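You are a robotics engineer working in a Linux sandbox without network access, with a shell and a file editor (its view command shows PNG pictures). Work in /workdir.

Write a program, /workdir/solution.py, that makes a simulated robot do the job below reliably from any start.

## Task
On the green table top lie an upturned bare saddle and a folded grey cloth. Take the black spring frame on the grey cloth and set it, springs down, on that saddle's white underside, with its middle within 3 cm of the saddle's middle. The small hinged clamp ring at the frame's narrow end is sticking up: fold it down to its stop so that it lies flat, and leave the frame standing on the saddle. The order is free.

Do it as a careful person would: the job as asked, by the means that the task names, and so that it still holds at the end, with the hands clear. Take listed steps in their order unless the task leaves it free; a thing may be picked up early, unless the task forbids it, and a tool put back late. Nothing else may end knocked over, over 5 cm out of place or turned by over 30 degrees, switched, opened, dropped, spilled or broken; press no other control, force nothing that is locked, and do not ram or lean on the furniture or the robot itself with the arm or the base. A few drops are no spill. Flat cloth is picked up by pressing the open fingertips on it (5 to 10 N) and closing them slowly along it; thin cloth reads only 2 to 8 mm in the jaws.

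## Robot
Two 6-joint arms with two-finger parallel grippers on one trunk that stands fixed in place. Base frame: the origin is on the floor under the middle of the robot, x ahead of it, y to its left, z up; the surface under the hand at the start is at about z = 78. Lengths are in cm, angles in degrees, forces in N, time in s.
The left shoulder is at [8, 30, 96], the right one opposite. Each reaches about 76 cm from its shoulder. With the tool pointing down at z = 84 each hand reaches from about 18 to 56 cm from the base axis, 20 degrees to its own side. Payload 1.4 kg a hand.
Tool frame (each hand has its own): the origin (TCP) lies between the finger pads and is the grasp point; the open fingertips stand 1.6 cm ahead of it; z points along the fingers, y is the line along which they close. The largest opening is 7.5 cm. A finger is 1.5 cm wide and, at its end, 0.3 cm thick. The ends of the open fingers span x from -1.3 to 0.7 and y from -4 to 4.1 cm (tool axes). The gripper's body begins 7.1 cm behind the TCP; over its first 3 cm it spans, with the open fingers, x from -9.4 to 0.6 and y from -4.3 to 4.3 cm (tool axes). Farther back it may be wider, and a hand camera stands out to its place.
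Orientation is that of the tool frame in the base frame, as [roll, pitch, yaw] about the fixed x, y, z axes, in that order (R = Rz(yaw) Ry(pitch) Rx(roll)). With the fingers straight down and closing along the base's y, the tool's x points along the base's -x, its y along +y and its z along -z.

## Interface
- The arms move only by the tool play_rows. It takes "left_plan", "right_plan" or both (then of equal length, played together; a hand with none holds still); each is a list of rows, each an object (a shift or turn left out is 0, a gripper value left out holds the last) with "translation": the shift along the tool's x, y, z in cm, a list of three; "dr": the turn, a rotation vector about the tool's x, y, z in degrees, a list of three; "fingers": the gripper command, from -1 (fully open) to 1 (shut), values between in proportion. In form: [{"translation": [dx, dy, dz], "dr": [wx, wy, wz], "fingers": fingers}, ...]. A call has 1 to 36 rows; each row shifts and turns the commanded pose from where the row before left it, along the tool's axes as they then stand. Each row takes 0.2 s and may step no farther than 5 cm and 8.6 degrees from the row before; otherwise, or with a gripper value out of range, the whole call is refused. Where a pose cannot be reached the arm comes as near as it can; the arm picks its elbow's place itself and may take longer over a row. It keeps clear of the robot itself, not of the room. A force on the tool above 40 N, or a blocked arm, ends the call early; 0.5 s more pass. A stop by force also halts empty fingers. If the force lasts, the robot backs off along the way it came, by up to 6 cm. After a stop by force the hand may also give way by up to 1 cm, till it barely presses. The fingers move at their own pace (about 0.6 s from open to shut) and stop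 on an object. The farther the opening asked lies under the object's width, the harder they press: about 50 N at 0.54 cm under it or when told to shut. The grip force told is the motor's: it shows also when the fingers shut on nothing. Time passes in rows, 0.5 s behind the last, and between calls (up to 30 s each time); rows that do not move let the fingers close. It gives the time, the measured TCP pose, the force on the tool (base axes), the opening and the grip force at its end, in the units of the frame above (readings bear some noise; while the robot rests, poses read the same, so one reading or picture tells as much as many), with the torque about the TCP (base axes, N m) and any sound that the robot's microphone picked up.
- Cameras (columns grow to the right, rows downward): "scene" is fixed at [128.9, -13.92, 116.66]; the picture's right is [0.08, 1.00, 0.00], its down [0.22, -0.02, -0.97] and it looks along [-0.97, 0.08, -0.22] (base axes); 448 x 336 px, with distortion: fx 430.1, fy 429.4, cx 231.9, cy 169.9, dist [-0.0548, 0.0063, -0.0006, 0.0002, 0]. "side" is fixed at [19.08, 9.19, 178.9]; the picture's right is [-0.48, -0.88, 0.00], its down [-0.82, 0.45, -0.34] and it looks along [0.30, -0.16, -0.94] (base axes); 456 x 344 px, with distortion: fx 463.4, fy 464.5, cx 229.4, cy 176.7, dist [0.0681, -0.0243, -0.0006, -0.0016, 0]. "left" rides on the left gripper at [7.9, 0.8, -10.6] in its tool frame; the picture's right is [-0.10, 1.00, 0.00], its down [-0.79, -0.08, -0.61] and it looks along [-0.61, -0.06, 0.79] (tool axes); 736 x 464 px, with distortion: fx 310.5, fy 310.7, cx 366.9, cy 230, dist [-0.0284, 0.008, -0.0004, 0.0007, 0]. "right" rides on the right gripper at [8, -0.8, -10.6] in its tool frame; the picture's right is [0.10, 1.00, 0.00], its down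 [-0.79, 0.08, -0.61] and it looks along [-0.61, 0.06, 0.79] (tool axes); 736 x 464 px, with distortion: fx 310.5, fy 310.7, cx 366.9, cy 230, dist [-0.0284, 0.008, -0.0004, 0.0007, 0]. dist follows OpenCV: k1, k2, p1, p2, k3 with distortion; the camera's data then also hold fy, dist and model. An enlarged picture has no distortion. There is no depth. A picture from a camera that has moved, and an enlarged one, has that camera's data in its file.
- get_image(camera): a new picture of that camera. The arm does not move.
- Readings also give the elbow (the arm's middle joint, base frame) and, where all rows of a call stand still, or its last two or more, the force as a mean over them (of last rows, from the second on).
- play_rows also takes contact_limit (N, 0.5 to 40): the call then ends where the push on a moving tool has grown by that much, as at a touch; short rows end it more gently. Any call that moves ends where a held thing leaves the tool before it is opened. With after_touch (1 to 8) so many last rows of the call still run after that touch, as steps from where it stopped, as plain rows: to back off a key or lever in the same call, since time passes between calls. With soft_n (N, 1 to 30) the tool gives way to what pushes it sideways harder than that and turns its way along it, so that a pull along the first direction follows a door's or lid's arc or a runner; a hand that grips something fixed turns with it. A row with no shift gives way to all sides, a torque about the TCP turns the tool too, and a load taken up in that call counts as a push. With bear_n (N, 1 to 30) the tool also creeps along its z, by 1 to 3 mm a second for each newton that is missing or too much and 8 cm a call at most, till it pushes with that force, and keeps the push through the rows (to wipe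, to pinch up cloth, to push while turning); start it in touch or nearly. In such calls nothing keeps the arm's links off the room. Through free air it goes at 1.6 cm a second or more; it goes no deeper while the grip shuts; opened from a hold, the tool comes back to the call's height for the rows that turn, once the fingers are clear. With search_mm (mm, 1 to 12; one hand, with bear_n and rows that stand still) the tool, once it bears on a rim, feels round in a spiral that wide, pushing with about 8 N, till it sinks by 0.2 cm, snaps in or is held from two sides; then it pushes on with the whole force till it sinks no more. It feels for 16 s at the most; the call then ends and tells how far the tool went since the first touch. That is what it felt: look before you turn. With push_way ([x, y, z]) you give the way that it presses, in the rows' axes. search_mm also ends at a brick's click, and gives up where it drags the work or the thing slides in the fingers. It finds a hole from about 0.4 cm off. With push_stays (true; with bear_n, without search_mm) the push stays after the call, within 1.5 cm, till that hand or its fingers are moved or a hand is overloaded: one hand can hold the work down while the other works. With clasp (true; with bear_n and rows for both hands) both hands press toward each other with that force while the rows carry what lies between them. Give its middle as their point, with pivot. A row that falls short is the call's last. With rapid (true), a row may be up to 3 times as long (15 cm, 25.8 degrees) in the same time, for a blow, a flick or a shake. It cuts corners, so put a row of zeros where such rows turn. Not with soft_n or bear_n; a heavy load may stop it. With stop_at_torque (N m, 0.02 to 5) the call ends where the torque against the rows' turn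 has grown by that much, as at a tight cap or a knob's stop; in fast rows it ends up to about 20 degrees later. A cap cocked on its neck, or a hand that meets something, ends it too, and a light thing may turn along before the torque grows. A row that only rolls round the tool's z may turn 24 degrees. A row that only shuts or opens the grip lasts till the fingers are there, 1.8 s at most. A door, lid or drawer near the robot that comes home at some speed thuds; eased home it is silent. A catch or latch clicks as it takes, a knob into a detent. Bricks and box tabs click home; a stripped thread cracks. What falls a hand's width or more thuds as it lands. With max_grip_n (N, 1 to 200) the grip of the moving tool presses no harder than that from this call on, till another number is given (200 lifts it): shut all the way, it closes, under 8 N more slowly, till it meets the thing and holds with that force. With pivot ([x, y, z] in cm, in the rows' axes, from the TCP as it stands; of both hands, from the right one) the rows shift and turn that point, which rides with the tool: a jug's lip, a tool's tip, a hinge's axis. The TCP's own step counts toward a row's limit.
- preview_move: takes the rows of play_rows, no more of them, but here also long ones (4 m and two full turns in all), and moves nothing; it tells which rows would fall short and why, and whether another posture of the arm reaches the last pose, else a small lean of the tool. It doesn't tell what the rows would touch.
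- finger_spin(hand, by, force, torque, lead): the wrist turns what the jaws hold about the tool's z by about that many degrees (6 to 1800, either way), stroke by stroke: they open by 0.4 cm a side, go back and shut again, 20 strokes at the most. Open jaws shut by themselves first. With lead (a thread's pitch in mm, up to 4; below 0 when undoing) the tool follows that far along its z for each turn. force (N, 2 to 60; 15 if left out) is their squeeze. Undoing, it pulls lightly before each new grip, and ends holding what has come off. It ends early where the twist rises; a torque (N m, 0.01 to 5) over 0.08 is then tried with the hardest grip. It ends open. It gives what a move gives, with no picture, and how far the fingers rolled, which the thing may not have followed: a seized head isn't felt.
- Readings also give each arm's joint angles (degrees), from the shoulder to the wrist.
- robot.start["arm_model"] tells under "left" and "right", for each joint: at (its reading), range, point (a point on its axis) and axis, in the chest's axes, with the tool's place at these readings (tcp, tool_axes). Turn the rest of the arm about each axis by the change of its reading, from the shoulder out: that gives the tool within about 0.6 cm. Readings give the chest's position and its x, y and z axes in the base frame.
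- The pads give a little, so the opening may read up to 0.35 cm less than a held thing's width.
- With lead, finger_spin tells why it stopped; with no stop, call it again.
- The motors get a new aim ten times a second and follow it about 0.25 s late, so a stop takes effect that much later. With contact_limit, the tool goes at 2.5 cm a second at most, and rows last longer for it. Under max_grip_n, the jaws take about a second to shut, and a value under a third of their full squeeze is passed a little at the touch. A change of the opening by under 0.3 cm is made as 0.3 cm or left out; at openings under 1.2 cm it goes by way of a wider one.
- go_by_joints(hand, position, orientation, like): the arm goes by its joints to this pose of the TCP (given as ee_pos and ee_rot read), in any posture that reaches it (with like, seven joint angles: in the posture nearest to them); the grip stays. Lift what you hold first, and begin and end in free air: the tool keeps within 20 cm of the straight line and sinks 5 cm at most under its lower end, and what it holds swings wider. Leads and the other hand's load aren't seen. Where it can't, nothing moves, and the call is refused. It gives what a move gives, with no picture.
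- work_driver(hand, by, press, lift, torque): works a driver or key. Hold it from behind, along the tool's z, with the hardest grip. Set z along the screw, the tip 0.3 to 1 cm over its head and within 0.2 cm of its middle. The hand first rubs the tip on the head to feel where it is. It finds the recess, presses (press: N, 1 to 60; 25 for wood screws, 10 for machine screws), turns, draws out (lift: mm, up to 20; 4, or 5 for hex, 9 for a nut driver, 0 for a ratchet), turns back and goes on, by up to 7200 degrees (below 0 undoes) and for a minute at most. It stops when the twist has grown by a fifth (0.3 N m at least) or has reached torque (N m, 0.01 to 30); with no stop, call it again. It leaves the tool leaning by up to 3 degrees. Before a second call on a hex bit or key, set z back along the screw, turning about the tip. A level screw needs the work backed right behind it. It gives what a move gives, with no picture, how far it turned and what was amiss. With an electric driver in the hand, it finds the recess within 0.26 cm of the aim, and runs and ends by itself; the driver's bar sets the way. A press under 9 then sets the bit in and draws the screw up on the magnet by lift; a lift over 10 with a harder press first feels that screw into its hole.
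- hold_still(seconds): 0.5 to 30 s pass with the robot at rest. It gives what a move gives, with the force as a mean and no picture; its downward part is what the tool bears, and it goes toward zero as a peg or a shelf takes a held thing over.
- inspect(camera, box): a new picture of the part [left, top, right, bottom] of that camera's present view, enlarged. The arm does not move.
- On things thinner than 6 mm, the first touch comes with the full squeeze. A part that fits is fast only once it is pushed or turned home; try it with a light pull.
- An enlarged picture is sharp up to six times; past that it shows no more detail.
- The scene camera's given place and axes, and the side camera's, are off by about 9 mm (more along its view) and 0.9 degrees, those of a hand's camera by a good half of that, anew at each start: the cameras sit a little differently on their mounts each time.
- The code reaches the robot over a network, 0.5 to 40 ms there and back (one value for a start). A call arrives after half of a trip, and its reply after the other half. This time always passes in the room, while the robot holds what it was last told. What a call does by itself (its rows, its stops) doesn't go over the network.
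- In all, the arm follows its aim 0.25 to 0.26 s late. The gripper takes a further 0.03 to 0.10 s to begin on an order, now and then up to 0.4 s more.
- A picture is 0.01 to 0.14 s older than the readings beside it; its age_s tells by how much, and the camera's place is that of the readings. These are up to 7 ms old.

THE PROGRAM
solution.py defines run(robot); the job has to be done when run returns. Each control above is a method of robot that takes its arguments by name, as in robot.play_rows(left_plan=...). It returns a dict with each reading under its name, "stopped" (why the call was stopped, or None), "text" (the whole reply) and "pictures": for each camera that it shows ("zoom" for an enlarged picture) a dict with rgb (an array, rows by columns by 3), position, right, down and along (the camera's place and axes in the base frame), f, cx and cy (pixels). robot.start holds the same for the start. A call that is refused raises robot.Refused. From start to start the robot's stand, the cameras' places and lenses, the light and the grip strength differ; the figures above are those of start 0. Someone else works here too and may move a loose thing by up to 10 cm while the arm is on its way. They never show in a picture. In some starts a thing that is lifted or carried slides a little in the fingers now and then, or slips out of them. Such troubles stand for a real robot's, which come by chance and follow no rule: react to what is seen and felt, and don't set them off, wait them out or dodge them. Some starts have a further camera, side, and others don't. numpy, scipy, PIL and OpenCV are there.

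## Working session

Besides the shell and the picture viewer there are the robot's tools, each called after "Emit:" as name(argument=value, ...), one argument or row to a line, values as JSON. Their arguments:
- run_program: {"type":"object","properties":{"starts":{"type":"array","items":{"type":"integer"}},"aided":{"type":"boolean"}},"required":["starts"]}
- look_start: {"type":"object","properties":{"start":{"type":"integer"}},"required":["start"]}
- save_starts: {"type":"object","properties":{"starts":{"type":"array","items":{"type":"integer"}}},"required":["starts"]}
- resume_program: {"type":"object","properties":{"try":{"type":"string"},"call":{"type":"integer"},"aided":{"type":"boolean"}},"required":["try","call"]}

Start 0 reads:
t: 0.0
left_ee_pos: [39.76, 30.06, 88.59]
left_ee_rot: [-179.5, 0.2, -179.9]
left_wrist_force: [-0.5, 0.4, 0.5]
left_torque: [-0.01, 0.0, -0.04]
left_width: 7.5
left_gripper_force: 0.0
left_joint angles: [-0.3, 26.7, 0.0, 93.1, 60.0, 89.5, -0.2]
left_elbow: [19.9, 30.09, 119.6]
right_ee_pos: [39.49, -30.06, 88.5]
right_ee_rot: [179.7, -0.5, 180.0]
right_wrist_force: [-1.2, 0.1, 0.6]
right_torque: [-0.04, 0.0, 0.02]
right_width: 7.5
right_gripper_force: 0.0
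right_joint angles: [-0.2, 26.7, 0.0, 93.3, 60.4, 89.7, -0.3]
right_elbow: [19.9, -30.0, 119.62]
chest position: [-0.0, 0.0, 96.0]
chest axes: [[1.0, 0.0, 0.0], [0.0, 1.0, 0.0], [0.0, 0.0, 1.0]]
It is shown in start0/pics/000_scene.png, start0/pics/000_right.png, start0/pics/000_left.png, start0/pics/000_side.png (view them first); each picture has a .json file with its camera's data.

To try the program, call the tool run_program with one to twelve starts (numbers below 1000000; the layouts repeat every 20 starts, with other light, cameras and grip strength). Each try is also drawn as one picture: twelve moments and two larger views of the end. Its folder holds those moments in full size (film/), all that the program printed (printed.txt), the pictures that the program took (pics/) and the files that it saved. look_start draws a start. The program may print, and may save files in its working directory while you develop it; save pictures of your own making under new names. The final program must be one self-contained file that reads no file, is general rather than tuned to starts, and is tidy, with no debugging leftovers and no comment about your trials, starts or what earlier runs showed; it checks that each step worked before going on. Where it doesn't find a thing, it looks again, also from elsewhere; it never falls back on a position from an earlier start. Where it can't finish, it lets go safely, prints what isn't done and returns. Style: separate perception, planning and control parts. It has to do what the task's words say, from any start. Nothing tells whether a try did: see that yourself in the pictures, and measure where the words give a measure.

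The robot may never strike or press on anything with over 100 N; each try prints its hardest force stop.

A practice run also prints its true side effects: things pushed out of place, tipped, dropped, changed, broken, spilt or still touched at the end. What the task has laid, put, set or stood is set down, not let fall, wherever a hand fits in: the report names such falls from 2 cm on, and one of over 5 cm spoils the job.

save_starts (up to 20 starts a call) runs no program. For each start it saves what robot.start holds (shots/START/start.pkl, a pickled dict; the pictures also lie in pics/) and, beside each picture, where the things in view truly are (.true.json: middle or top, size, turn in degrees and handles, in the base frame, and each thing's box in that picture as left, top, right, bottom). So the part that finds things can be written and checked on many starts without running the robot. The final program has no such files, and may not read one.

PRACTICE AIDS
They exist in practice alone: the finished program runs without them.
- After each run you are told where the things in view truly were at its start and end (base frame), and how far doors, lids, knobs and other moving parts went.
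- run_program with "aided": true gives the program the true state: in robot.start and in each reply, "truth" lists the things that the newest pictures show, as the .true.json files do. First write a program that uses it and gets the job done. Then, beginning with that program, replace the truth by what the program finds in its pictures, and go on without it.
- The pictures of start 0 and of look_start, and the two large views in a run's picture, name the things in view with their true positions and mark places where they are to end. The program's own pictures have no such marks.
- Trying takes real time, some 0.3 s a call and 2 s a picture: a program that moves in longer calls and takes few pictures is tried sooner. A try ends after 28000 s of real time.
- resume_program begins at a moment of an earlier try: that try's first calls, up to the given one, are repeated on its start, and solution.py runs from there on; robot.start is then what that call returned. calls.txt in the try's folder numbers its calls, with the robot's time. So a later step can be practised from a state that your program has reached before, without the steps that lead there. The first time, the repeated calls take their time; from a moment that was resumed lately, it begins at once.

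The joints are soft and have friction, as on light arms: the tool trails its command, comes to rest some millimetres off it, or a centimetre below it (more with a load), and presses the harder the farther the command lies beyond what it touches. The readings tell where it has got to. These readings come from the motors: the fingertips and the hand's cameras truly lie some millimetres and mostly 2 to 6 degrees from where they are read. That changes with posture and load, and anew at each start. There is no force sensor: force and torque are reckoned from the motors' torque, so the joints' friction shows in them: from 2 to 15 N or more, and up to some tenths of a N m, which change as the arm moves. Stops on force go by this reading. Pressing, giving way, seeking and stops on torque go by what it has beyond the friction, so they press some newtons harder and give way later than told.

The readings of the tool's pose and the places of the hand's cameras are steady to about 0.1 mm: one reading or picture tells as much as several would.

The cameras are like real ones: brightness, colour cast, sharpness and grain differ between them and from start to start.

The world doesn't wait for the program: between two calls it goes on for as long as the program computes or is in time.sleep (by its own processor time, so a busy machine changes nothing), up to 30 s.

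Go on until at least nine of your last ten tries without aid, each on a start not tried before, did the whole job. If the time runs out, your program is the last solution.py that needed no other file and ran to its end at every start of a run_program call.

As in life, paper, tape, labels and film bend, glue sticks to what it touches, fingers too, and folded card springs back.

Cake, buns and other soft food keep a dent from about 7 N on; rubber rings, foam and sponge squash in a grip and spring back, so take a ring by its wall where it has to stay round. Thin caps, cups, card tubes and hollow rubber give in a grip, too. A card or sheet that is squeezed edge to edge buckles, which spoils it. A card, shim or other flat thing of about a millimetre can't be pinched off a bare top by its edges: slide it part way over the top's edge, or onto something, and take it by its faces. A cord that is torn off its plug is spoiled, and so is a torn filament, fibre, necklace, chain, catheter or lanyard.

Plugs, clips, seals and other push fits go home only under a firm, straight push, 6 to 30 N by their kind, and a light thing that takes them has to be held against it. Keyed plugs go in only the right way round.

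```bash
cd /workdir; ls -laR . | head -50; cat start0/pics/*.json; nproc; free -g; python3 -c "import cv2, scipy, numpy, sys; print(cv2.__version__, scipy.__version__, numpy.__version__, sys.version)"
```

```text
.:
total 16
drwxr-xr-x  4 agent agent 4096 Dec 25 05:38 .
drwxr-xr-x 22 root  root  4096 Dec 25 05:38 ..
drwxr-xr-x  2 agent agent 4096 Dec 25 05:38 pics
drwxr-xr-x  3 agent agent 4096 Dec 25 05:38 start0

./pics:
total 8
drwxr-xr-x 2 agent agent 4096 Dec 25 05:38 .
drwxr-xr-x 4 agent agent 4096 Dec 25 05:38 ..

./start0:
total 12
drwxr-xr-x 3 agent agent 4096 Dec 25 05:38 .
drwxr-xr-x 4 agent agent 4096 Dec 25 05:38 ..
drwxr-xr-x 2 agent agent 4096 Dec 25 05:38 pics

./start0/pics:
total 1200
drwxr-xr-x 2 agent agent   4096 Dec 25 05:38 .
drwxr-xr-x 3 agent agent   4096 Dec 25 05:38 ..
-rw-r--r-- 1 agent agent    275 Jan  1  1970 000_left.json
-rw-r--r-- 1 agent agent 367625 Jan  1  1970 000_left.png
-rw-r--r-- 1 agent agent    273 Jan  1  1970 000_right.json
-rw-r--r-- 1 agent agent 401091 Jan  1  1970 000_right.png
-rw-r--r-- 1 agent agent    274 Jan  1  1970 000_scene.json
-rw-r--r-- 1 agent agent 204221 Jan  1  1970 000_scene.png
-rw-r--r-- 1 agent agent    275 Jan  1  1970 000_side.json
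-rw-r--r-- 1 agent agent 226075 Jan  1  1970 000_side.png
{"position": [31.79, 30.92, 99.07], "right": [0.0949, 0.9954, -0.0083], "down": [0.7861, -0.0699, 0.6141], "along": [0.6107, -0.0647, -0.7892], "f": 310.5, "cx": 366.9, "cy": 230.0, "fy": 310.7, "dist": [-0.0284, 0.008, -0.0004, 0.0007, 0], "model": "radial", "age_s": 0.049}{"position": [31.59, -30.9, 99.17], "right": [-0.0993, 0.9951, 0.0064], "down": [0.7928, 0.0753, 0.6047], "along": [0.6013, 0.0652, -0.7964], "f": 310.5, "cx": 366.9, "cy": 230.0, "fy": 310.7, "dist": [-0.0284, 0.008, -0.0004, 0.0007, 0], "model": "radial", "age_s": 0.036}{"position": [128.9, -13.92, 116.66], "right": [0.0815, 0.9967, 0.0], "down": [0.223, -0.0182, -0.9746], "along": [-0.9714, 0.0795, -0.2238], "f": 430.1, "cx": 231.9, "cy": 169.9, "fy": 429.4, "dist": [-0.0548, 0.0063, -0.0006, 0.0002, 0], "model": "radial", "age_s": 0.052}{"position": [19.08, 9.19, 178.9], "right": [-0.4792, -0.8777, 0.0], "down": [-0.8249, 0.4504, -0.3417], "along": [0.2999, -0.1638, -0.9398], "f": 463.4, "cx": 229.4, "cy": 176.7, "fy": 464.5, "dist": [0.0681, -0.0243, -0.0006, -0.0016, 0], "model": "radial", "age_s": 0.031}2
               total        used        free      shared  buff/cache   available
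Mem:               3           0           3           0           0           3
Swap:              0           0           0
4.12.0 1.16.1 2.3.5 3.13.15 (main, Aug  5 2026, 12:25:43) [GCC 15.3.0]
```

View /workdir/start0/pics/000_scene.png

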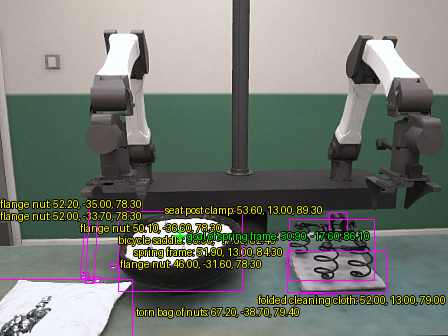

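View /workdir/start0/pics/000_right.png

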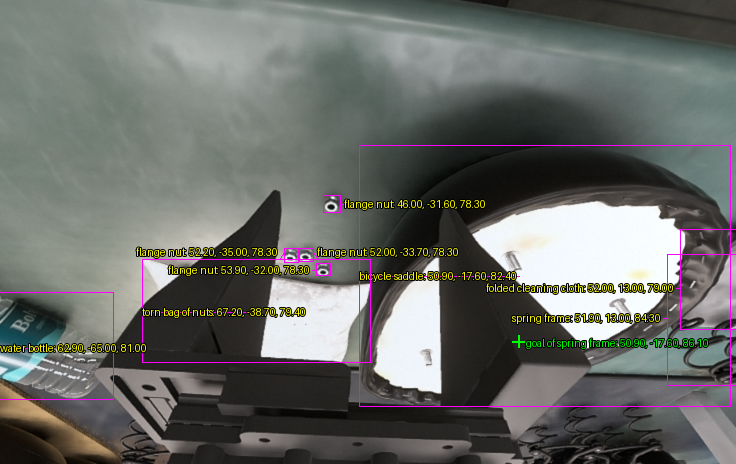

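View /workdir/start0/pics/000_left.png

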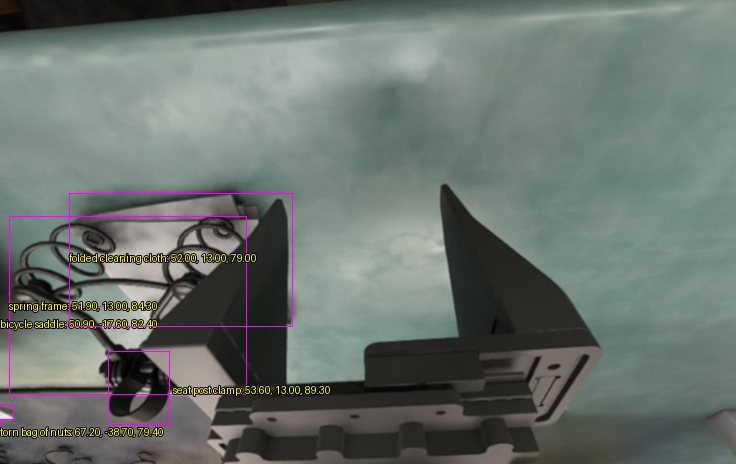

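View /workdir/start0/pics/000_side.png

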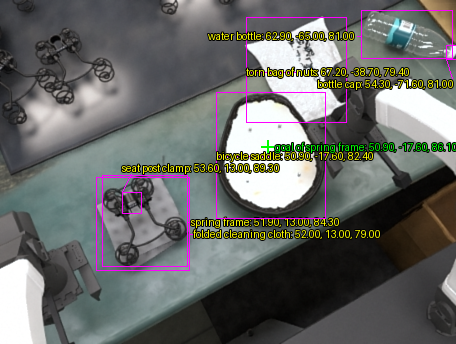

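Emit:
save_starts(
  starts=[0,1,2,3,4,5,6,7,8,9,10,11,12,13,14,15,16,17,18,19],
)

```text
shots/0: start.pkl, pics/000_scene.true.json, pics/000_right.true.json, pics/000_left.true.json, pics/000_side.true.json
shots/1: start.pkl, pics/000_scene.true.json, pics/000_right.true.json, pics/000_left.true.json, pics/000_side.true.json
shots/2: start.pkl, pics/000_scene.true.json, pics/000_right.true.json, pics/000_left.true.json, pics/000_side.true.json
shots/3: start.pkl, pics/000_scene.true.json, pics/000_right.true.json, pics/000_left.true.json, pics/000_side.true.json
shots/4: start.pkl, pics/000_scene.true.json, pics/000_right.true.json, pics/000_left.true.json, pics/000_side.true.json
shots/5: start.pkl, pics/000_scene.true.json, pics/000_right.true.json, pics/000_left.true.json, pics/000_side.true.json
shots/6: start.pkl, pics/000_scene.true.json, pics/000_right.true.json, pics/000_left.true.json, pics/000_side.true.json
shots/7: start.pkl, pics/000_scene.true.json, pics/000_right.true.json, pics/000_left.true.json, pics/000_side.true.json
shots/8: start.pkl, pics/000_scene.true.json, pics/000_right.true.json, pics/000_left.true.json, pics/000_side.true.json
shots/9: start.pkl, pics/000_scene.true.json, pics/000_right.true.json, pics/000_left.true.json, pics/000_side.true.json
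shots/10: start.pkl, pics/000_scene.true.json, pics/000_right.true.json, pics/000_left.true.json, pics/000_side.true.json
shots/11: start.pkl, pics/000_scene.true.json, pics/000_right.true.json, pics/000_left.true.json, pics/000_side.true.json
shots/12: start.pkl, pics/000_scene.true.json, pics/000_right.true.json, pics/000_left.true.json, pics/000_side.true.json
shots/13: start.pkl, pics/000_scene.true.json, pics/000_right.true.json, pics/000_left.true.json, pics/000_side.true.json
shots/14: start.pkl, pics/000_scene.true.json, pics/000_right.true.json, pics/000_left.true.json, pics/000_side.true.json
shots/15: start.pkl, pics/000_scene.true.json, pics/000_right.true.json, pics/000_left.true.json, pics/000_side.true.json
shots/16: start.pkl, pics/000_scene.true.json, pics/000_right.true.json, pics/000_left.true.json, pics/000_side.true.json
shots/17: start.pkl, pics/000_scene.true.json, pics/000_right.true.json, pics/000_left.true.json, pics/000_side.true.json
shots/18: start.pkl, pics/000_scene.true.json, pics/000_right.true.json, pics/000_left.true.json, pics/000_side.true.json
shots/19: start.pkl, pics/000_scene.true.json, pics/000_right.true.json, pics/000_left.true.json, pics/000_side.true.json
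```

```bash
cd /workdir; ls -R shots/0 shots/1; cat shots/0/pics/000_side.true.json; echo; python3 -c "
import pickle, numpy as np
s=pickle.load(open('shots/0/start.pkl','rb'))
def show(d,ind=0):
    for k,v in d.items():
        if isinstance(v,dict): print(' '*ind,k); show(v,ind+2)
        elif isinstance(v,np.ndarray) and v.size>20: print(' '*ind,k,v.shape,v.dtype)
        else: print(' '*ind,k,repr(v)[:1500])
show(s)
"
```

```text
shots/0:
pics
start.pkl

shots/0/pics:
000_left.json
000_left.png
000_left.true.json
000_right.json
000_right.png
000_right.true.json
000_scene.json
000_scene.png
000_scene.true.json
000_side.json
000_side.png
000_side.true.json

shots/1:
pics
start.pkl

shots/1/pics:
000_left.json
000_left.png
000_left.true.json
000_right.json
000_right.png
000_right.true.json
000_scene.json
000_scene.png
000_scene.true.json
000_side.json
000_side.png
000_side.true.json
{"time_s": 0.0, "things": [{"name": "spring frame", "centre": [51.9, 13.0, 84.3], "size": [15.9, 16.7, 8.8], "yaw": -90.0, "tilt": 0, "foot_top_z": [79.9, 88.8], "box": [102, 175, 187, 266]}, {"name": "bicycle saddle", "centre": [50.9, -17.6, 82.4], "size": [22.9, 28.6, 8.8], "yaw": -111.0, "tilt": 0, "foot_top_z": [78.0, 86.8], "box": [216, 92, 325, 218]}, {"name": "seat post clamp", "centre": [53.6, 13.0, 89.3], "handles": [[53.9, 13.0, 90.9]], "moves": "turns", "axis": [0.0, -1.0, 0.0], "pivot": [53.3, 13.0, 87.4], "now": 80.0, "shut_open": [0.0, 100.0], "box": [122, 192, 141, 213]}, {"name": "flange nut", "centre": [46.0, -31.6, 78.3], "size": [1.4, 1.4, 0.6], "yaw": -50.0, "tilt": 0, "foot_top_z": [78.0, 78.6]}, {"name": "flange nut", "centre": [50.1, -36.6, 78.3], "size": [1.4, 1.4, 0.6], "yaw": -21.0, "tilt": 0, "foot_top_z": [78.0, 78.6]}, {"name": "flange nut", "centre": [52.0, -33.7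, 78.3], "size": [1.4, 1.4, 0.6], "yaw": -67.0, "tilt": 0, "foot_top_z": [78.0, 78.6]}, {"name": "flange nut", "centre": [52.2, -35.0, 78.3], "size": [1.4, 1.4, 0.6], "yaw": -44.0, "tilt": 0, "foot_top_z": [78.0, 78.6]}, {"name": "flange nut", "centre": [53.9, -32.0, 78.3], "size": [1.4, 1.4, 0.6], "yaw": -90.0, "tilt": 0, "foot_top_z": [78.0, 78.6]}, {"name": "folded cleaning cloth", "centre": [52.0, 13.0, 79.0], "size": [16.1, 16.8, 2.0], "yaw": -90.0, "tilt": 0, "foot_top_z": [77.9, 80.1], "box": [96, 177, 189, 270]}, {"name": "torn bag of nuts", "centre": [67.2, -38.7, 79.4], "corners": [[81.6, -28.6, 79.6], [54.5, -26.2, 78.9], [52.4, -48.2, 79.2], [79.5, -51.0, 79.7]], "top_z": 82.0, "box": [246, 17, 346, 122]}, {"name": "water bottle", "centre": [62.9, -65.0, 81.0], "size": [6.3, 6.3, 22.4], "yaw": -53.0, "tilt": 90, "foot_top_z": [76.6, 85.5], "box": [361, 10, 452, 58]}, {"name": "bottle cap", "centre": [54.3, -71.6, 81.0], "size": [3.1, 3.1, 1.4], "yaw": -53.0, "tilt": 90, "foot_top_z": [78.8, 83.2], "box": [446, 45, 458, 59]}]}
 stopped None
 text 't: 0.0\nleft_ee_pos: [39.76, 30.06, 88.59]\nleft_ee_rot: [-179.5, 0.2, -179.9]\nleft_wrist_force: [-0.5, 0.4, 0.5]\nleft_torque: [-0.01, 0.0, -0.04]\nleft_width: 7.5\nleft_gripper_force: 0.0\nleft_joint angles: [-0.3, 26.7, 0.0, 93.1, 60.0, 89.5, -0.2]\nleft_elbow: [19.9, 30.09, 119.6]\nright_ee_pos: [39.49, -30.06, 88.5]\nright_ee_rot: [179.7, -0.5, 180.0]\nright_wrist_force: [-1.2, 0.1, 0.6]\nright_torque: [-0.04, 0.0, 0.02]\nright_width: 7.5\nright_gripper_force: 0.0\nright_joint angles: [-0.2, 26.7, 0.0, 93.3, 60.4, 89.7, -0.3]\nright_elbow: [19.9, -30.0, 119.62]\nchest position: [-0.0, 0.0, 96.0]\nchest axes: [[1.0, 0.0, 0.0], [0.0, 1.0, 0.0], [0.0, 0.0, 1.0]]'
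 t 0.0
 left_ee_pos [39.76, 30.06, 88.59]
 left_ee_rot [-179.5, 0.2, -179.9]
 left_wrist_force [-0.5, 0.4, 0.5]
 left_torque [-0.01, 0.0, -0.04]
 left_width 7.5
 left_gripper_force 0.0
 left_joint angles [-0.3, 26.7, 0.0, 93.1, 60.0, 89.5, -0.2]
 left_elbow [19.9, 30.09, 119.6]
 right_ee_pos [39.49, -30.06, 88.5]
 right_ee_rot [179.7, -0.5, 180.0]
 right_wrist_force [-1.2, 0.1, 0.6]
 right_torque [-0.04, 0.0, 0.02]
 right_width 7.5
 right_gripper_force 0.0
 right_joint angles [-0.2, 26.7, 0.0, 93.3, 60.4, 89.7, -0.3]
 right_elbow [19.9, -30.0, 119.62]
 chest position [-0.0, 0.0, 96.0]
 chest axes [[1.0, 0.0, 0.0], [0.0, 1.0, 0.0], [0.0, 0.0, 1.0]]
 pictures
   scene
     position array([128.9 , -13.92, 116.66])
     right array([0.0815, 0.9967, 0.    ])
     down array([ 0.223 , -0.0182, -0.9746])
     along array([-0.9714,  0.0795, -0.2238])
     f 430.1
     cx 231.9
     cy 169.9
     fy 429.4
     dist array([-0.0548,  0.0063, -0.0006,  0.0002,  0.    ])
     model 'radial'
     age_s 0.052
     rgb (336, 448, 3) uint8
   right
     position array([ 31.59, -30.9 ,  99.17])
     right array([-0.0993,  0.9951,  0.0064])
     down array([0.7928, 0.0753, 0.6047])
     along array([ 0.6013,  0.0652, -0.7964])
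     f 310.5
     cx 366.9
     cy 230.0
     fy 310.7
     dist array([-0.0284,  0.008 , -0.0004,  0.0007,  0.    ])
     model 'radial'
     age_s 0.036
     rgb (464, 736, 3) uint8
   left
     position array([31.79, 30.92, 99.07])
     right array([ 0.0949,  0.9954, -0.0083])
     down array([ 0.7861, -0.0699,  0.6141])
     along array([ 0.6107, -0.0647, -0.7892])
     f 310.5
     cx 366.9
     cy 230.0
     fy 310.7
     dist array([-0.0284,  0.008 , -0.0004,  0.0007,  0.    ])
     model 'radial'
     age_s 0.049
     rgb (464, 736, 3) uint8
   side
     position array([ 19.08,   9.19, 178.9 ])
     right array([-0.4792, -0.8777,  0.    ])
     down array([-0.8249,  0.4504, -0.3417])
     along array([ 0.2999, -0.1638, -0.9398])
     f 463.4
     cx 229.4
     cy 176.7
     fy 464.5
     dist array([ 0.0681, -0.0243, -0.0006, -0.0016,  0.    ])
     model 'radial'
     age_s 0.031
     rgb (344, 456, 3) uint8
 arm_model
   left
     at [-0.32, 26.68, 0.0, 93.13, 60.02, 89.55, -0.23]
     range [[-148.0, 173.0], [-88.0, 118.0], [0.0, 0.0], [2.0, 175.0], [-88.0, 88.0], [2.0, 178.0], [-118.0, 118.0]]
     point [[6.0, 30.0, -4.09], [8.0, 30.01, 0.0], [8.0, 30.01, 0.0], [19.85, 30.07, 23.59], [44.09, 30.21, 16.61], [48.07, 30.23, 9.23], [44.13, 30.18, 5.68]]
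     axis [[0.0, 0.0, -1.0], [-0.0055, 1.0, 0.0], [0.0, 0.0, 0.0], [-0.0055, 1.0, 0.0], [-0.0055, 1.0, 0.0], [1.0, 0.0055, 0.0029], [-0.0029, 0.0079, 1.0]]
     slides [False, False, False, False, False, False, False]
     tcp [39.76, 30.07, -7.43]
     tool_axes [[-1.0, -0.0015, -0.0029], [-0.0014, 1.0, -0.0079], [0.0029, -0.0079, -1.0]]
   right
     at [-0.21, 26.74, 0.0, 93.32, 60.44, 89.67, -0.25]
     range [[-148.0, 173.0], [-88.0, 118.0], [0.0, 0.0], [2.0, 175.0], [-88.0, 88.0], [2.0, 178.0], [-118.0, 118.0]]
     point [[6.0, -30.0, -4.09], [8.0, -30.0, 0.0], [8.0, -30.0, 0.0], [19.88, -30.05, 23.58], [44.09, -30.14, 16.5], [47.97, -30.16, 9.06], [43.99, -30.12, 5.57]]
     axis [[0.0, 0.0, 1.0], [0.0037, 1.0, 0.0], [0.0, 0.0, 0.0], [0.0037, 1.0, 0.0], [0.0037, 1.0, 0.0], [-1.0, 0.0037, 0.0088], [-0.0087, 0.0058, -0.9999]]
     slides [False, False, False, False, False, False, False]
     tcp [39.48, -30.05, -7.49]
     tool_axes [[-1.0, -0.0007, 0.0087], [-0.0006, 1.0, 0.0058], [-0.0087, 0.0058, -0.9999]]
```

```bash
cd /workdir; python3 -c "
import pickle, numpy as np, json, glob
for i in range(20):
    s=pickle.load(open(f'shots/{i}/start.pkl','rb'))
    th={}
    for f in glob.glob(f'shots/{i}/pics/*.true.json'):
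        for t in json.load(open(f))['things']:
            th[t['name']]=t
    fr=th['spring frame'];sa=th['bicycle saddle'];cl=th['seat post clamp'];c=th['folded cleaning cloth']
    print(i,list(s['pictures']), s['left_ee_pos'], s['right_ee_pos'], s['chest position'])
    print('   frame',fr['centre'],fr['size'],fr['yaw'],fr['tilt'],fr['foot_top_z'],'| saddle',sa['centre'],sa['size'],sa['yaw'],sa['foot_top_z'])
    print('   clamp',cl['centre'],cl['handles'],cl['axis'],cl['pivot'],cl['now'],cl['shut_open'],'| cloth',c['centre'],c['size'],c['yaw'],c['foot_top_z'])
    print('   ',[k for k in th if k not in ('spring frame','bicycle saddle','seat post clamp','folded cleaning cloth')], s['pictures']['scene']['position'], s['pictures'].get('side',{}).get('position'))
"
python3 - <<'E'
import cv2, numpy as np, pickle
for cam,sz in (('scene',(448,336)),('side',(456,344))):
    ims=[]
    for i in range(20):
        s=pickle.load(open(f'/workdir/shots/{i}/start.pkl','rb'))
        im=s['pictures'][cam]['rgb'][:,:,::-1].copy() if cam in s['pictures'] else np.zeros((sz[1],sz[0],3),np.uint8)
        im=cv2.resize(im,sz); cv2.putText(im,str(i),(5,20),0,0.7,(0,255,255),2); ims.append(im)
    cv2.imwrite(f'/workdir/m_{cam}.png',np.vstack([np.hstack(ims[r*4:r*4+4]) for r in range(5)]))
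E
```

```text
0 ['scene', 'right', 'left', 'side'] [39.76, 30.06, 88.59] [39.49, -30.06, 88.5] [-0.0, 0.0, 96.0]
   frame [51.9, 13.0, 84.3] [15.9, 16.7, 8.8] -90.0 0 [79.9, 88.8] | saddle [50.9, -17.6, 82.4] [22.9, 28.6, 8.8] -111.0 [78.0, 86.8]
   clamp [53.6, 13.0, 89.3] [[53.9, 13.0, 90.9]] [0.0, -1.0, 0.0] [53.3, 13.0, 87.4] 80.0 [0.0, 100.0] | cloth [52.0, 13.0, 79.0] [16.1, 16.8, 2.0] -90.0 [77.9, 80.1]
    ['flange nut', 'torn bag of nuts', 'water bottle', 'bottle cap'] [128.9  -13.92 116.66] [ 19.08   9.19 178.9 ]
1 ['scene', 'right', 'left', 'side'] [39.82, 30.29, 88.56] [39.78, -30.1, 88.46] [0.03, 0.0, 96.0]
   frame [56.9, 18.0, 84.3] [15.9, 16.7, 8.8] -90.0 0 [79.9, 88.8] | saddle [55.9, -12.6, 82.4] [22.9, 28.6, 8.8] -111.0 [78.0, 86.8]
   clamp [58.6, 18.0, 89.3] [[58.9, 18.0, 90.9]] [0.0, -1.0, 0.0] [58.3, 18.0, 87.4] 80.0 [0.0, 100.0] | cloth [57.0, 18.0, 79.0] [16.1, 16.8, 2.0] -90.0 [77.9, 80.1]
    ['flange nut', 'torn bag of nuts', 'water bottle'] [127.17 -25.86 120.14] [ 54.8  -20.78 179.18]
2 ['scene', 'right', 'left', 'side'] [39.91, 30.11, 88.54] [39.75, -30.11, 88.45] [0.0, 0.01, 96.01]
   frame [56.9, 13.0, 84.3] [15.9, 16.7, 8.8] -90.0 0 [79.9, 88.8] | saddle [55.9, -17.6, 82.4] [22.9, 28.6, 8.8] -111.0 [78.0, 86.8]
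   clamp [58.6, 13.0, 89.3] [[58.9, 13.0, 90.9]] [0.0, -1.0, 0.0] [58.3, 13.0, 87.4] 80.0 [0.0, 100.0] | cloth [57.0, 13.0, 79.0] [16.1, 16.8, 2.0] -90.0 [77.9, 80.1]
    ['flange nut', 'torn bag of nuts'] [132.35  -9.34 124.96] [ 28.27   5.13 180.72]
3 ['scene', 'right', 'left', 'side'] [39.75, 29.81, 88.57] [39.8, -30.15, 88.44] [-0.01, -0.01, 95.99]
   frame [51.9, 13.0, 84.3] [15.9, 16.7, 8.8] -90.0 0 [79.9, 88.8] | saddle [50.9, -17.6, 82.4] [22.9, 28.6, 8.8] -111.0 [78.0, 86.8]
   clamp [53.6, 13.0, 89.3] [[53.9, 13.0, 90.9]] [0.0, -1.0, 0.0] [53.3, 13.0, 87.4] 80.0 [0.0, 100.0] | cloth [52.0, 13.0, 79.0] [16.1, 16.8, 2.0] -90.0 [77.9, 80.1]
    ['flange nut', 'torn bag of nuts', 'water bottle'] [126.02  20.96 118.48] [ 45.61  25.85 179.6 ]
4 ['scene', 'right', 'left', 'side'] [39.5, 29.92, 89.17] [39.92, -30.07, 88.5] [-0.01, -0.0, 95.98]
   frame [56.9, 18.0, 84.3] [15.9, 16.7, 8.8] -90.0 0 [79.9, 88.8] | saddle [55.9, -12.6, 82.4] [22.9, 28.6, 8.8] -111.0 [78.0, 86.8]
   clamp [58.6, 18.0, 89.3] [[58.9, 18.0, 90.9]] [0.0, -1.0, 0.0] [58.3, 18.0, 87.4] 80.0 [0.0, 100.0] | cloth [57.0, 18.0, 79.0] [16.1, 16.8, 2.0] -90.0 [77.9, 80.1]
    ['flange nut', 'torn bag of nuts', 'water bottle', 'bottle cap'] [ 89.29  67.44 127.13] [ 36.66 -12.91 179.24]
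5 ['scene', 'right', 'left', 'side'] [39.26, 30.06, 88.96] [39.76, -29.98, 88.48] [0.02, -0.0, 96.0]
   frame [56.9, 13.0, 84.3] [15.9, 16.7, 8.8] -90.0 0 [79.9, 88.8] | saddle [55.9, -17.6, 82.4] [22.9, 28.6, 8.8] -111.0 [78.0, 86.8]
   clamp [58.6, 13.0, 89.3] [[58.9, 13.0, 90.9]] [0.0, -1.0, 0.0] [58.3, 13.0, 87.4] 80.0 [0.0, 100.0] | cloth [57.0, 13.0, 79.0] [16.1, 16.8, 2.0] -90.0 [77.9, 80.1]
    ['flange nut', 'torn bag of nuts'] [122.65 -34.47 132.72] [ 18.86   1.07 214.69]
6 ['scene', 'right', 'left', 'side'] [39.7, 29.96, 88.69] [39.41, -30.29, 88.52] [0.0, 0.02, 95.99]
   frame [51.9, 13.0, 84.3] [15.9, 16.7, 8.8] -90.0 0 [79.9, 88.8] | saddle [50.9, -17.6, 82.4] [22.9, 28.6, 8.8] -111.0 [78.0, 86.8]
   clamp [53.6, 13.0, 89.3] [[53.9, 13.0, 90.9]] [0.0, -1.0, 0.0] [53.3, 13.0, 87.4] 80.0 [0.0, 100.0] | cloth [52.0, 13.0, 79.0] [16.1, 16.8, 2.0] -90.0 [77.9, 80.1]
    ['flange nut', 'torn bag of nuts', 'water bottle'] [125.02 -29.84 115.67] [ 49.5  -22.9  181.69]
7 ['scene', 'right', 'left', 'side'] [39.42, 30.28, 89.01] [39.96, -30.0, 88.48] [0.0, -0.0, 96.02]
   frame [56.9, 18.0, 84.3] [15.9, 16.7, 8.8] -90.0 0 [79.9, 88.8] | saddle [55.9, -12.6, 82.4] [22.9, 28.6, 8.8] -111.0 [78.0, 86.8]
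   clamp [58.6, 18.0, 89.3] [[58.9, 18.0, 90.9]] [0.0, -1.0, 0.0] [58.3, 18.0, 87.4] 80.0 [0.0, 100.0] | cloth [57.0, 18.0, 79.0] [16.1, 16.8, 2.0] -90.0 [77.9, 80.1]
    ['flange nut', 'torn bag of nuts', 'water bottle', 'bottle cap'] [129.74  -2.63 126.4 ] [ 47.1   -7.19 181.52]
8 ['scene', 'right', 'left', 'side'] [39.72, 30.09, 88.54] [39.77, -30.02, 88.46] [0.0, -0.01, 96.0]
   frame [56.9, 13.0, 84.3] [15.9, 16.7, 8.8] -90.0 0 [79.9, 88.8] | saddle [55.9, -17.6, 82.4] [22.9, 28.6, 8.8] -111.0 [78.0, 86.8]
   clamp [58.6, 13.0, 89.3] [[58.9, 13.0, 90.9]] [0.0, -1.0, 0.0] [58.3, 13.0, 87.4] 80.0 [0.0, 100.0] | cloth [57.0, 13.0, 79.0] [16.1, 16.8, 2.0] -90.0 [77.9, 80.1]
    ['flange nut', 'torn bag of nuts'] [123.58 -44.43 113.29] [ 29.7  -18.84 179.6 ]
9 ['scene', 'right', 'left', 'side'] [39.71, 29.76, 88.54] [39.73, -30.28, 88.47] [0.01, 0.01, 95.99]
   frame [51.9, 13.0, 84.3] [15.9, 16.7, 8.8] -90.0 0 [79.9, 88.8] | saddle [50.9, -17.6, 82.4] [22.9, 28.6, 8.8] -111.0 [78.0, 86.8]
   clamp [53.6, 13.0, 89.3] [[53.9, 13.0, 90.9]] [0.0, -1.0, 0.0] [53.3, 13.0, 87.4] 80.0 [0.0, 100.0] | cloth [52.0, 13.0, 79.0] [16.1, 16.8, 2.0] -90.0 [77.9, 80.1]
    ['flange nut', 'torn bag of nuts', 'water bottle'] [126.61 -13.73 125.08] [ 16.94 -12.93 177.89]
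10 ['scene', 'right', 'left', 'side'] [39.63, 30.01, 88.51] [39.96, -30.08, 88.48] [0.01, -0.01, 96.0]
   frame [56.9, 18.0, 84.3] [15.9, 16.7, 8.8] -90.0 0 [79.9, 88.8] | saddle [55.9, -12.6, 82.4] [22.9, 28.6, 8.8] -111.0 [78.0, 86.8]
   clamp [58.6, 18.0, 89.3] [[58.9, 18.0, 90.9]] [0.0, -1.0, 0.0] [58.3, 18.0, 87.4] 80.0 [0.0, 100.0] | cloth [57.0, 18.0, 79.0] [16.1, 16.8, 2.0] -90.0 [77.9, 80.1]
    ['flange nut', 'torn bag of nuts', 'water bottle', 'bottle cap'] [112.28 -45.1  132.29] [ 71.11   7.56 179.2 ]
11 ['scene', 'right', 'left', 'side'] [39.61, 30.26, 88.85] [39.65, -29.94, 88.44] [0.0, 0.01, 96.01]
   frame [56.9, 13.0, 84.3] [15.9, 16.7, 8.8] -90.0 0 [79.9, 88.8] | saddle [55.9, -17.6, 82.4] [22.9, 28.6, 8.8] -111.0 [78.0, 86.8]
   clamp [58.6, 13.0, 89.3] [[58.9, 13.0, 90.9]] [0.0, -1.0, 0.0] [58.3, 13.0, 87.4] 80.0 [0.0, 100.0] | cloth [57.0, 13.0, 79.0] [16.1, 16.8, 2.0] -90.0 [77.9, 80.1]
    ['flange nut', 'torn bag of nuts'] [125.49 -31.1  129.65] [ 61.27 -11.04 183.55]
12 ['scene', 'right', 'left', 'side'] [39.65, 30.27, 88.8] [39.74, -30.17, 88.5] [-0.02, -0.01, 96.0]
   frame [51.9, 13.0, 84.3] [15.9, 16.7, 8.8] -90.0 0 [79.9, 88.8] | saddle [50.9, -17.6, 82.4] [22.9, 28.6, 8.8] -111.0 [78.0, 86.8]
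   clamp [53.6, 13.0, 89.3] [[53.9, 13.0, 90.9]] [0.0, -1.0, 0.0] [53.3, 13.0, 87.4] 80.0 [0.0, 100.0] | cloth [52.0, 13.0, 79.0] [16.1, 16.8, 2.0] -90.0 [77.9, 80.1]
    ['flange nut', 'torn bag of nuts', 'water bottle', 'bottle cap'] [113.33 -48.21 123.94] [ 59.3    2.73 183.62]
13 ['scene', 'right', 'left', 'side'] [39.63, 30.17, 88.43] [39.68, -30.33, 88.43] [-0.01, 0.01, 96.0]
   frame [56.9, 18.0, 84.3] [15.9, 16.7, 8.8] -90.0 0 [79.9, 88.8] | saddle [55.9, -12.6, 82.4] [22.9, 28.6, 8.8] -111.0 [78.0, 86.8]
   clamp [58.6, 18.0, 89.3] [[58.9, 18.0, 90.9]] [0.0, -1.0, 0.0] [58.3, 18.0, 87.4] 80.0 [0.0, 100.0] | cloth [57.0, 18.0, 79.0] [16.1, 16.8, 2.0] -90.0 [77.9, 80.1]
    ['flange nut', 'torn bag of nuts', 'water bottle', 'bottle cap'] [ 98.03  64.53 119.71] [ 59.97 -12.17 180.52]
14 ['scene', 'right', 'left', 'side'] [39.24, 29.93, 89.08] [39.76, -29.95, 88.45] [-0.0, 0.0, 96.0]
   frame [56.9, 13.0, 84.3] [15.9, 16.7, 8.8] -90.0 0 [79.9, 88.8] | saddle [55.9, -17.6, 82.4] [22.9, 28.6, 8.8] -111.0 [78.0, 86.8]
   clamp [58.6, 13.0, 89.3] [[58.9, 13.0, 90.9]] [0.0, -1.0, 0.0] [58.3, 13.0, 87.4] 80.0 [0.0, 100.0] | cloth [57.0, 13.0, 79.0] [16.1, 16.8, 2.0] -90.0 [77.9, 80.1]
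    ['flange nut', 'torn bag of nuts'] [128.51 -33.13 116.74] [ 46.49  -8.35 183.95]
15 ['scene', 'right', 'left', 'side'] [39.88, 30.08, 88.53] [39.79, -30.24, 88.45] [0.0, -0.0, 96.0]
   frame [56.9, 18.0, 84.3] [15.9, 16.7, 8.8] -90.0 0 [79.9, 88.8] | saddle [55.9, -12.6, 82.4] [22.9, 28.6, 8.8] -111.0 [78.0, 86.8]
   clamp [58.6, 18.0, 89.3] [[58.9, 18.0, 90.9]] [0.0, -1.0, 0.0] [58.3, 18.0, 87.4] 80.0 [0.0, 100.0] | cloth [57.0, 18.0, 79.0] [16.1, 16.8, 2.0] -90.0 [77.9, 80.1]
    ['flange nut', 'torn bag of nuts', 'water bottle', 'bottle cap'] [138.6  -70.2  135.23] [ 67.4   26.2  175.98]
16 ['scene', 'right', 'left', 'side'] [39.42, 30.0, 88.66] [39.74, -30.32, 88.44] [-0.02, -0.0, 95.99]
   frame [56.9, 13.0, 84.3] [15.9, 16.7, 8.8] -90.0 0 [79.9, 88.8] | saddle [55.9, -17.6, 82.4] [22.9, 28.6, 8.8] -111.0 [78.0, 86.8]
   clamp [58.6, 13.0, 89.3] [[58.9, 13.0, 90.9]] [0.0, -1.0, 0.0] [58.3, 13.0, 87.4] 80.0 [0.0, 100.0] | cloth [57.0, 13.0, 79.0] [16.1, 16.8, 2.0] -90.0 [77.9, 80.1]
    ['flange nut', 'torn bag of nuts'] [117.51 -45.8  129.93] [ 67.68 -24.68 179.78]
17 ['scene', 'right', 'left', 'side'] [39.92, 29.96, 88.53] [39.76, -29.95, 88.44] [0.01, -0.01, 96.0]
   frame [56.9, 13.0, 84.3] [15.9, 16.7, 8.8] -90.0 0 [79.9, 88.8] | saddle [55.9, -17.6, 82.4] [22.9, 28.6, 8.8] -111.0 [78.0, 86.8]
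   clamp [58.6, 13.0, 89.3] [[58.9, 13.0, 90.9]] [0.0, -1.0, 0.0] [58.3, 13.0, 87.4] 80.0 [0.0, 100.0] | cloth [57.0, 13.0, 79.0] [16.1, 16.8, 2.0] -90.0 [77.9, 80.1]
    ['flange nut', 'torn bag of nuts'] [100.51 -62.46 132.88] [ 30.82  12.95 180.33]
18 ['scene', 'right', 'left', 'side'] [39.68, 30.01, 88.56] [39.75, -30.06, 88.42] [-0.01, -0.01, 95.99]
   frame [56.9, 13.0, 84.3] [15.9, 16.7, 8.8] -90.0 0 [79.9, 88.8] | saddle [55.9, -17.6, 82.4] [22.9, 28.6, 8.8] -111.0 [78.0, 86.8]
   clamp [58.6, 13.0, 89.3] [[58.9, 13.0, 90.9]] [0.0, -1.0, 0.0] [58.3, 13.0, 87.4] 80.0 [0.0, 100.0] | cloth [57.0, 13.0, 79.0] [16.1, 16.8, 2.0] -90.0 [77.9, 80.1]
    ['flange nut', 'torn bag of nuts'] [111.21 -52.65 132.09] [ 32.49  -8.74 181.82]
19 ['scene', 'right', 'left', 'side'] [39.78, 30.04, 88.46] [39.69, -29.95, 88.45] [-0.01, 0.01, 96.0]
   frame [56.9, 13.0, 84.3] [15.9, 16.7, 8.8] -90.0 0 [79.9, 88.8] | saddle [55.9, -17.6, 82.4] [22.9, 28.6, 8.8] -111.0 [78.0, 86.8]
   clamp [58.6, 13.0, 89.3] [[58.9, 13.0, 90.9]] [0.0, -1.0, 0.0] [58.3, 13.0, 87.4] 80.0 [0.0, 100.0] | cloth [57.0, 13.0, 79.0] [16.1, 16.8, 2.0] -90.0 [77.9, 80.1]
    ['flange nut', 'torn bag of nuts'] [130.22 -26.44 119.96] [ 69.5   25.01 178.19]
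```

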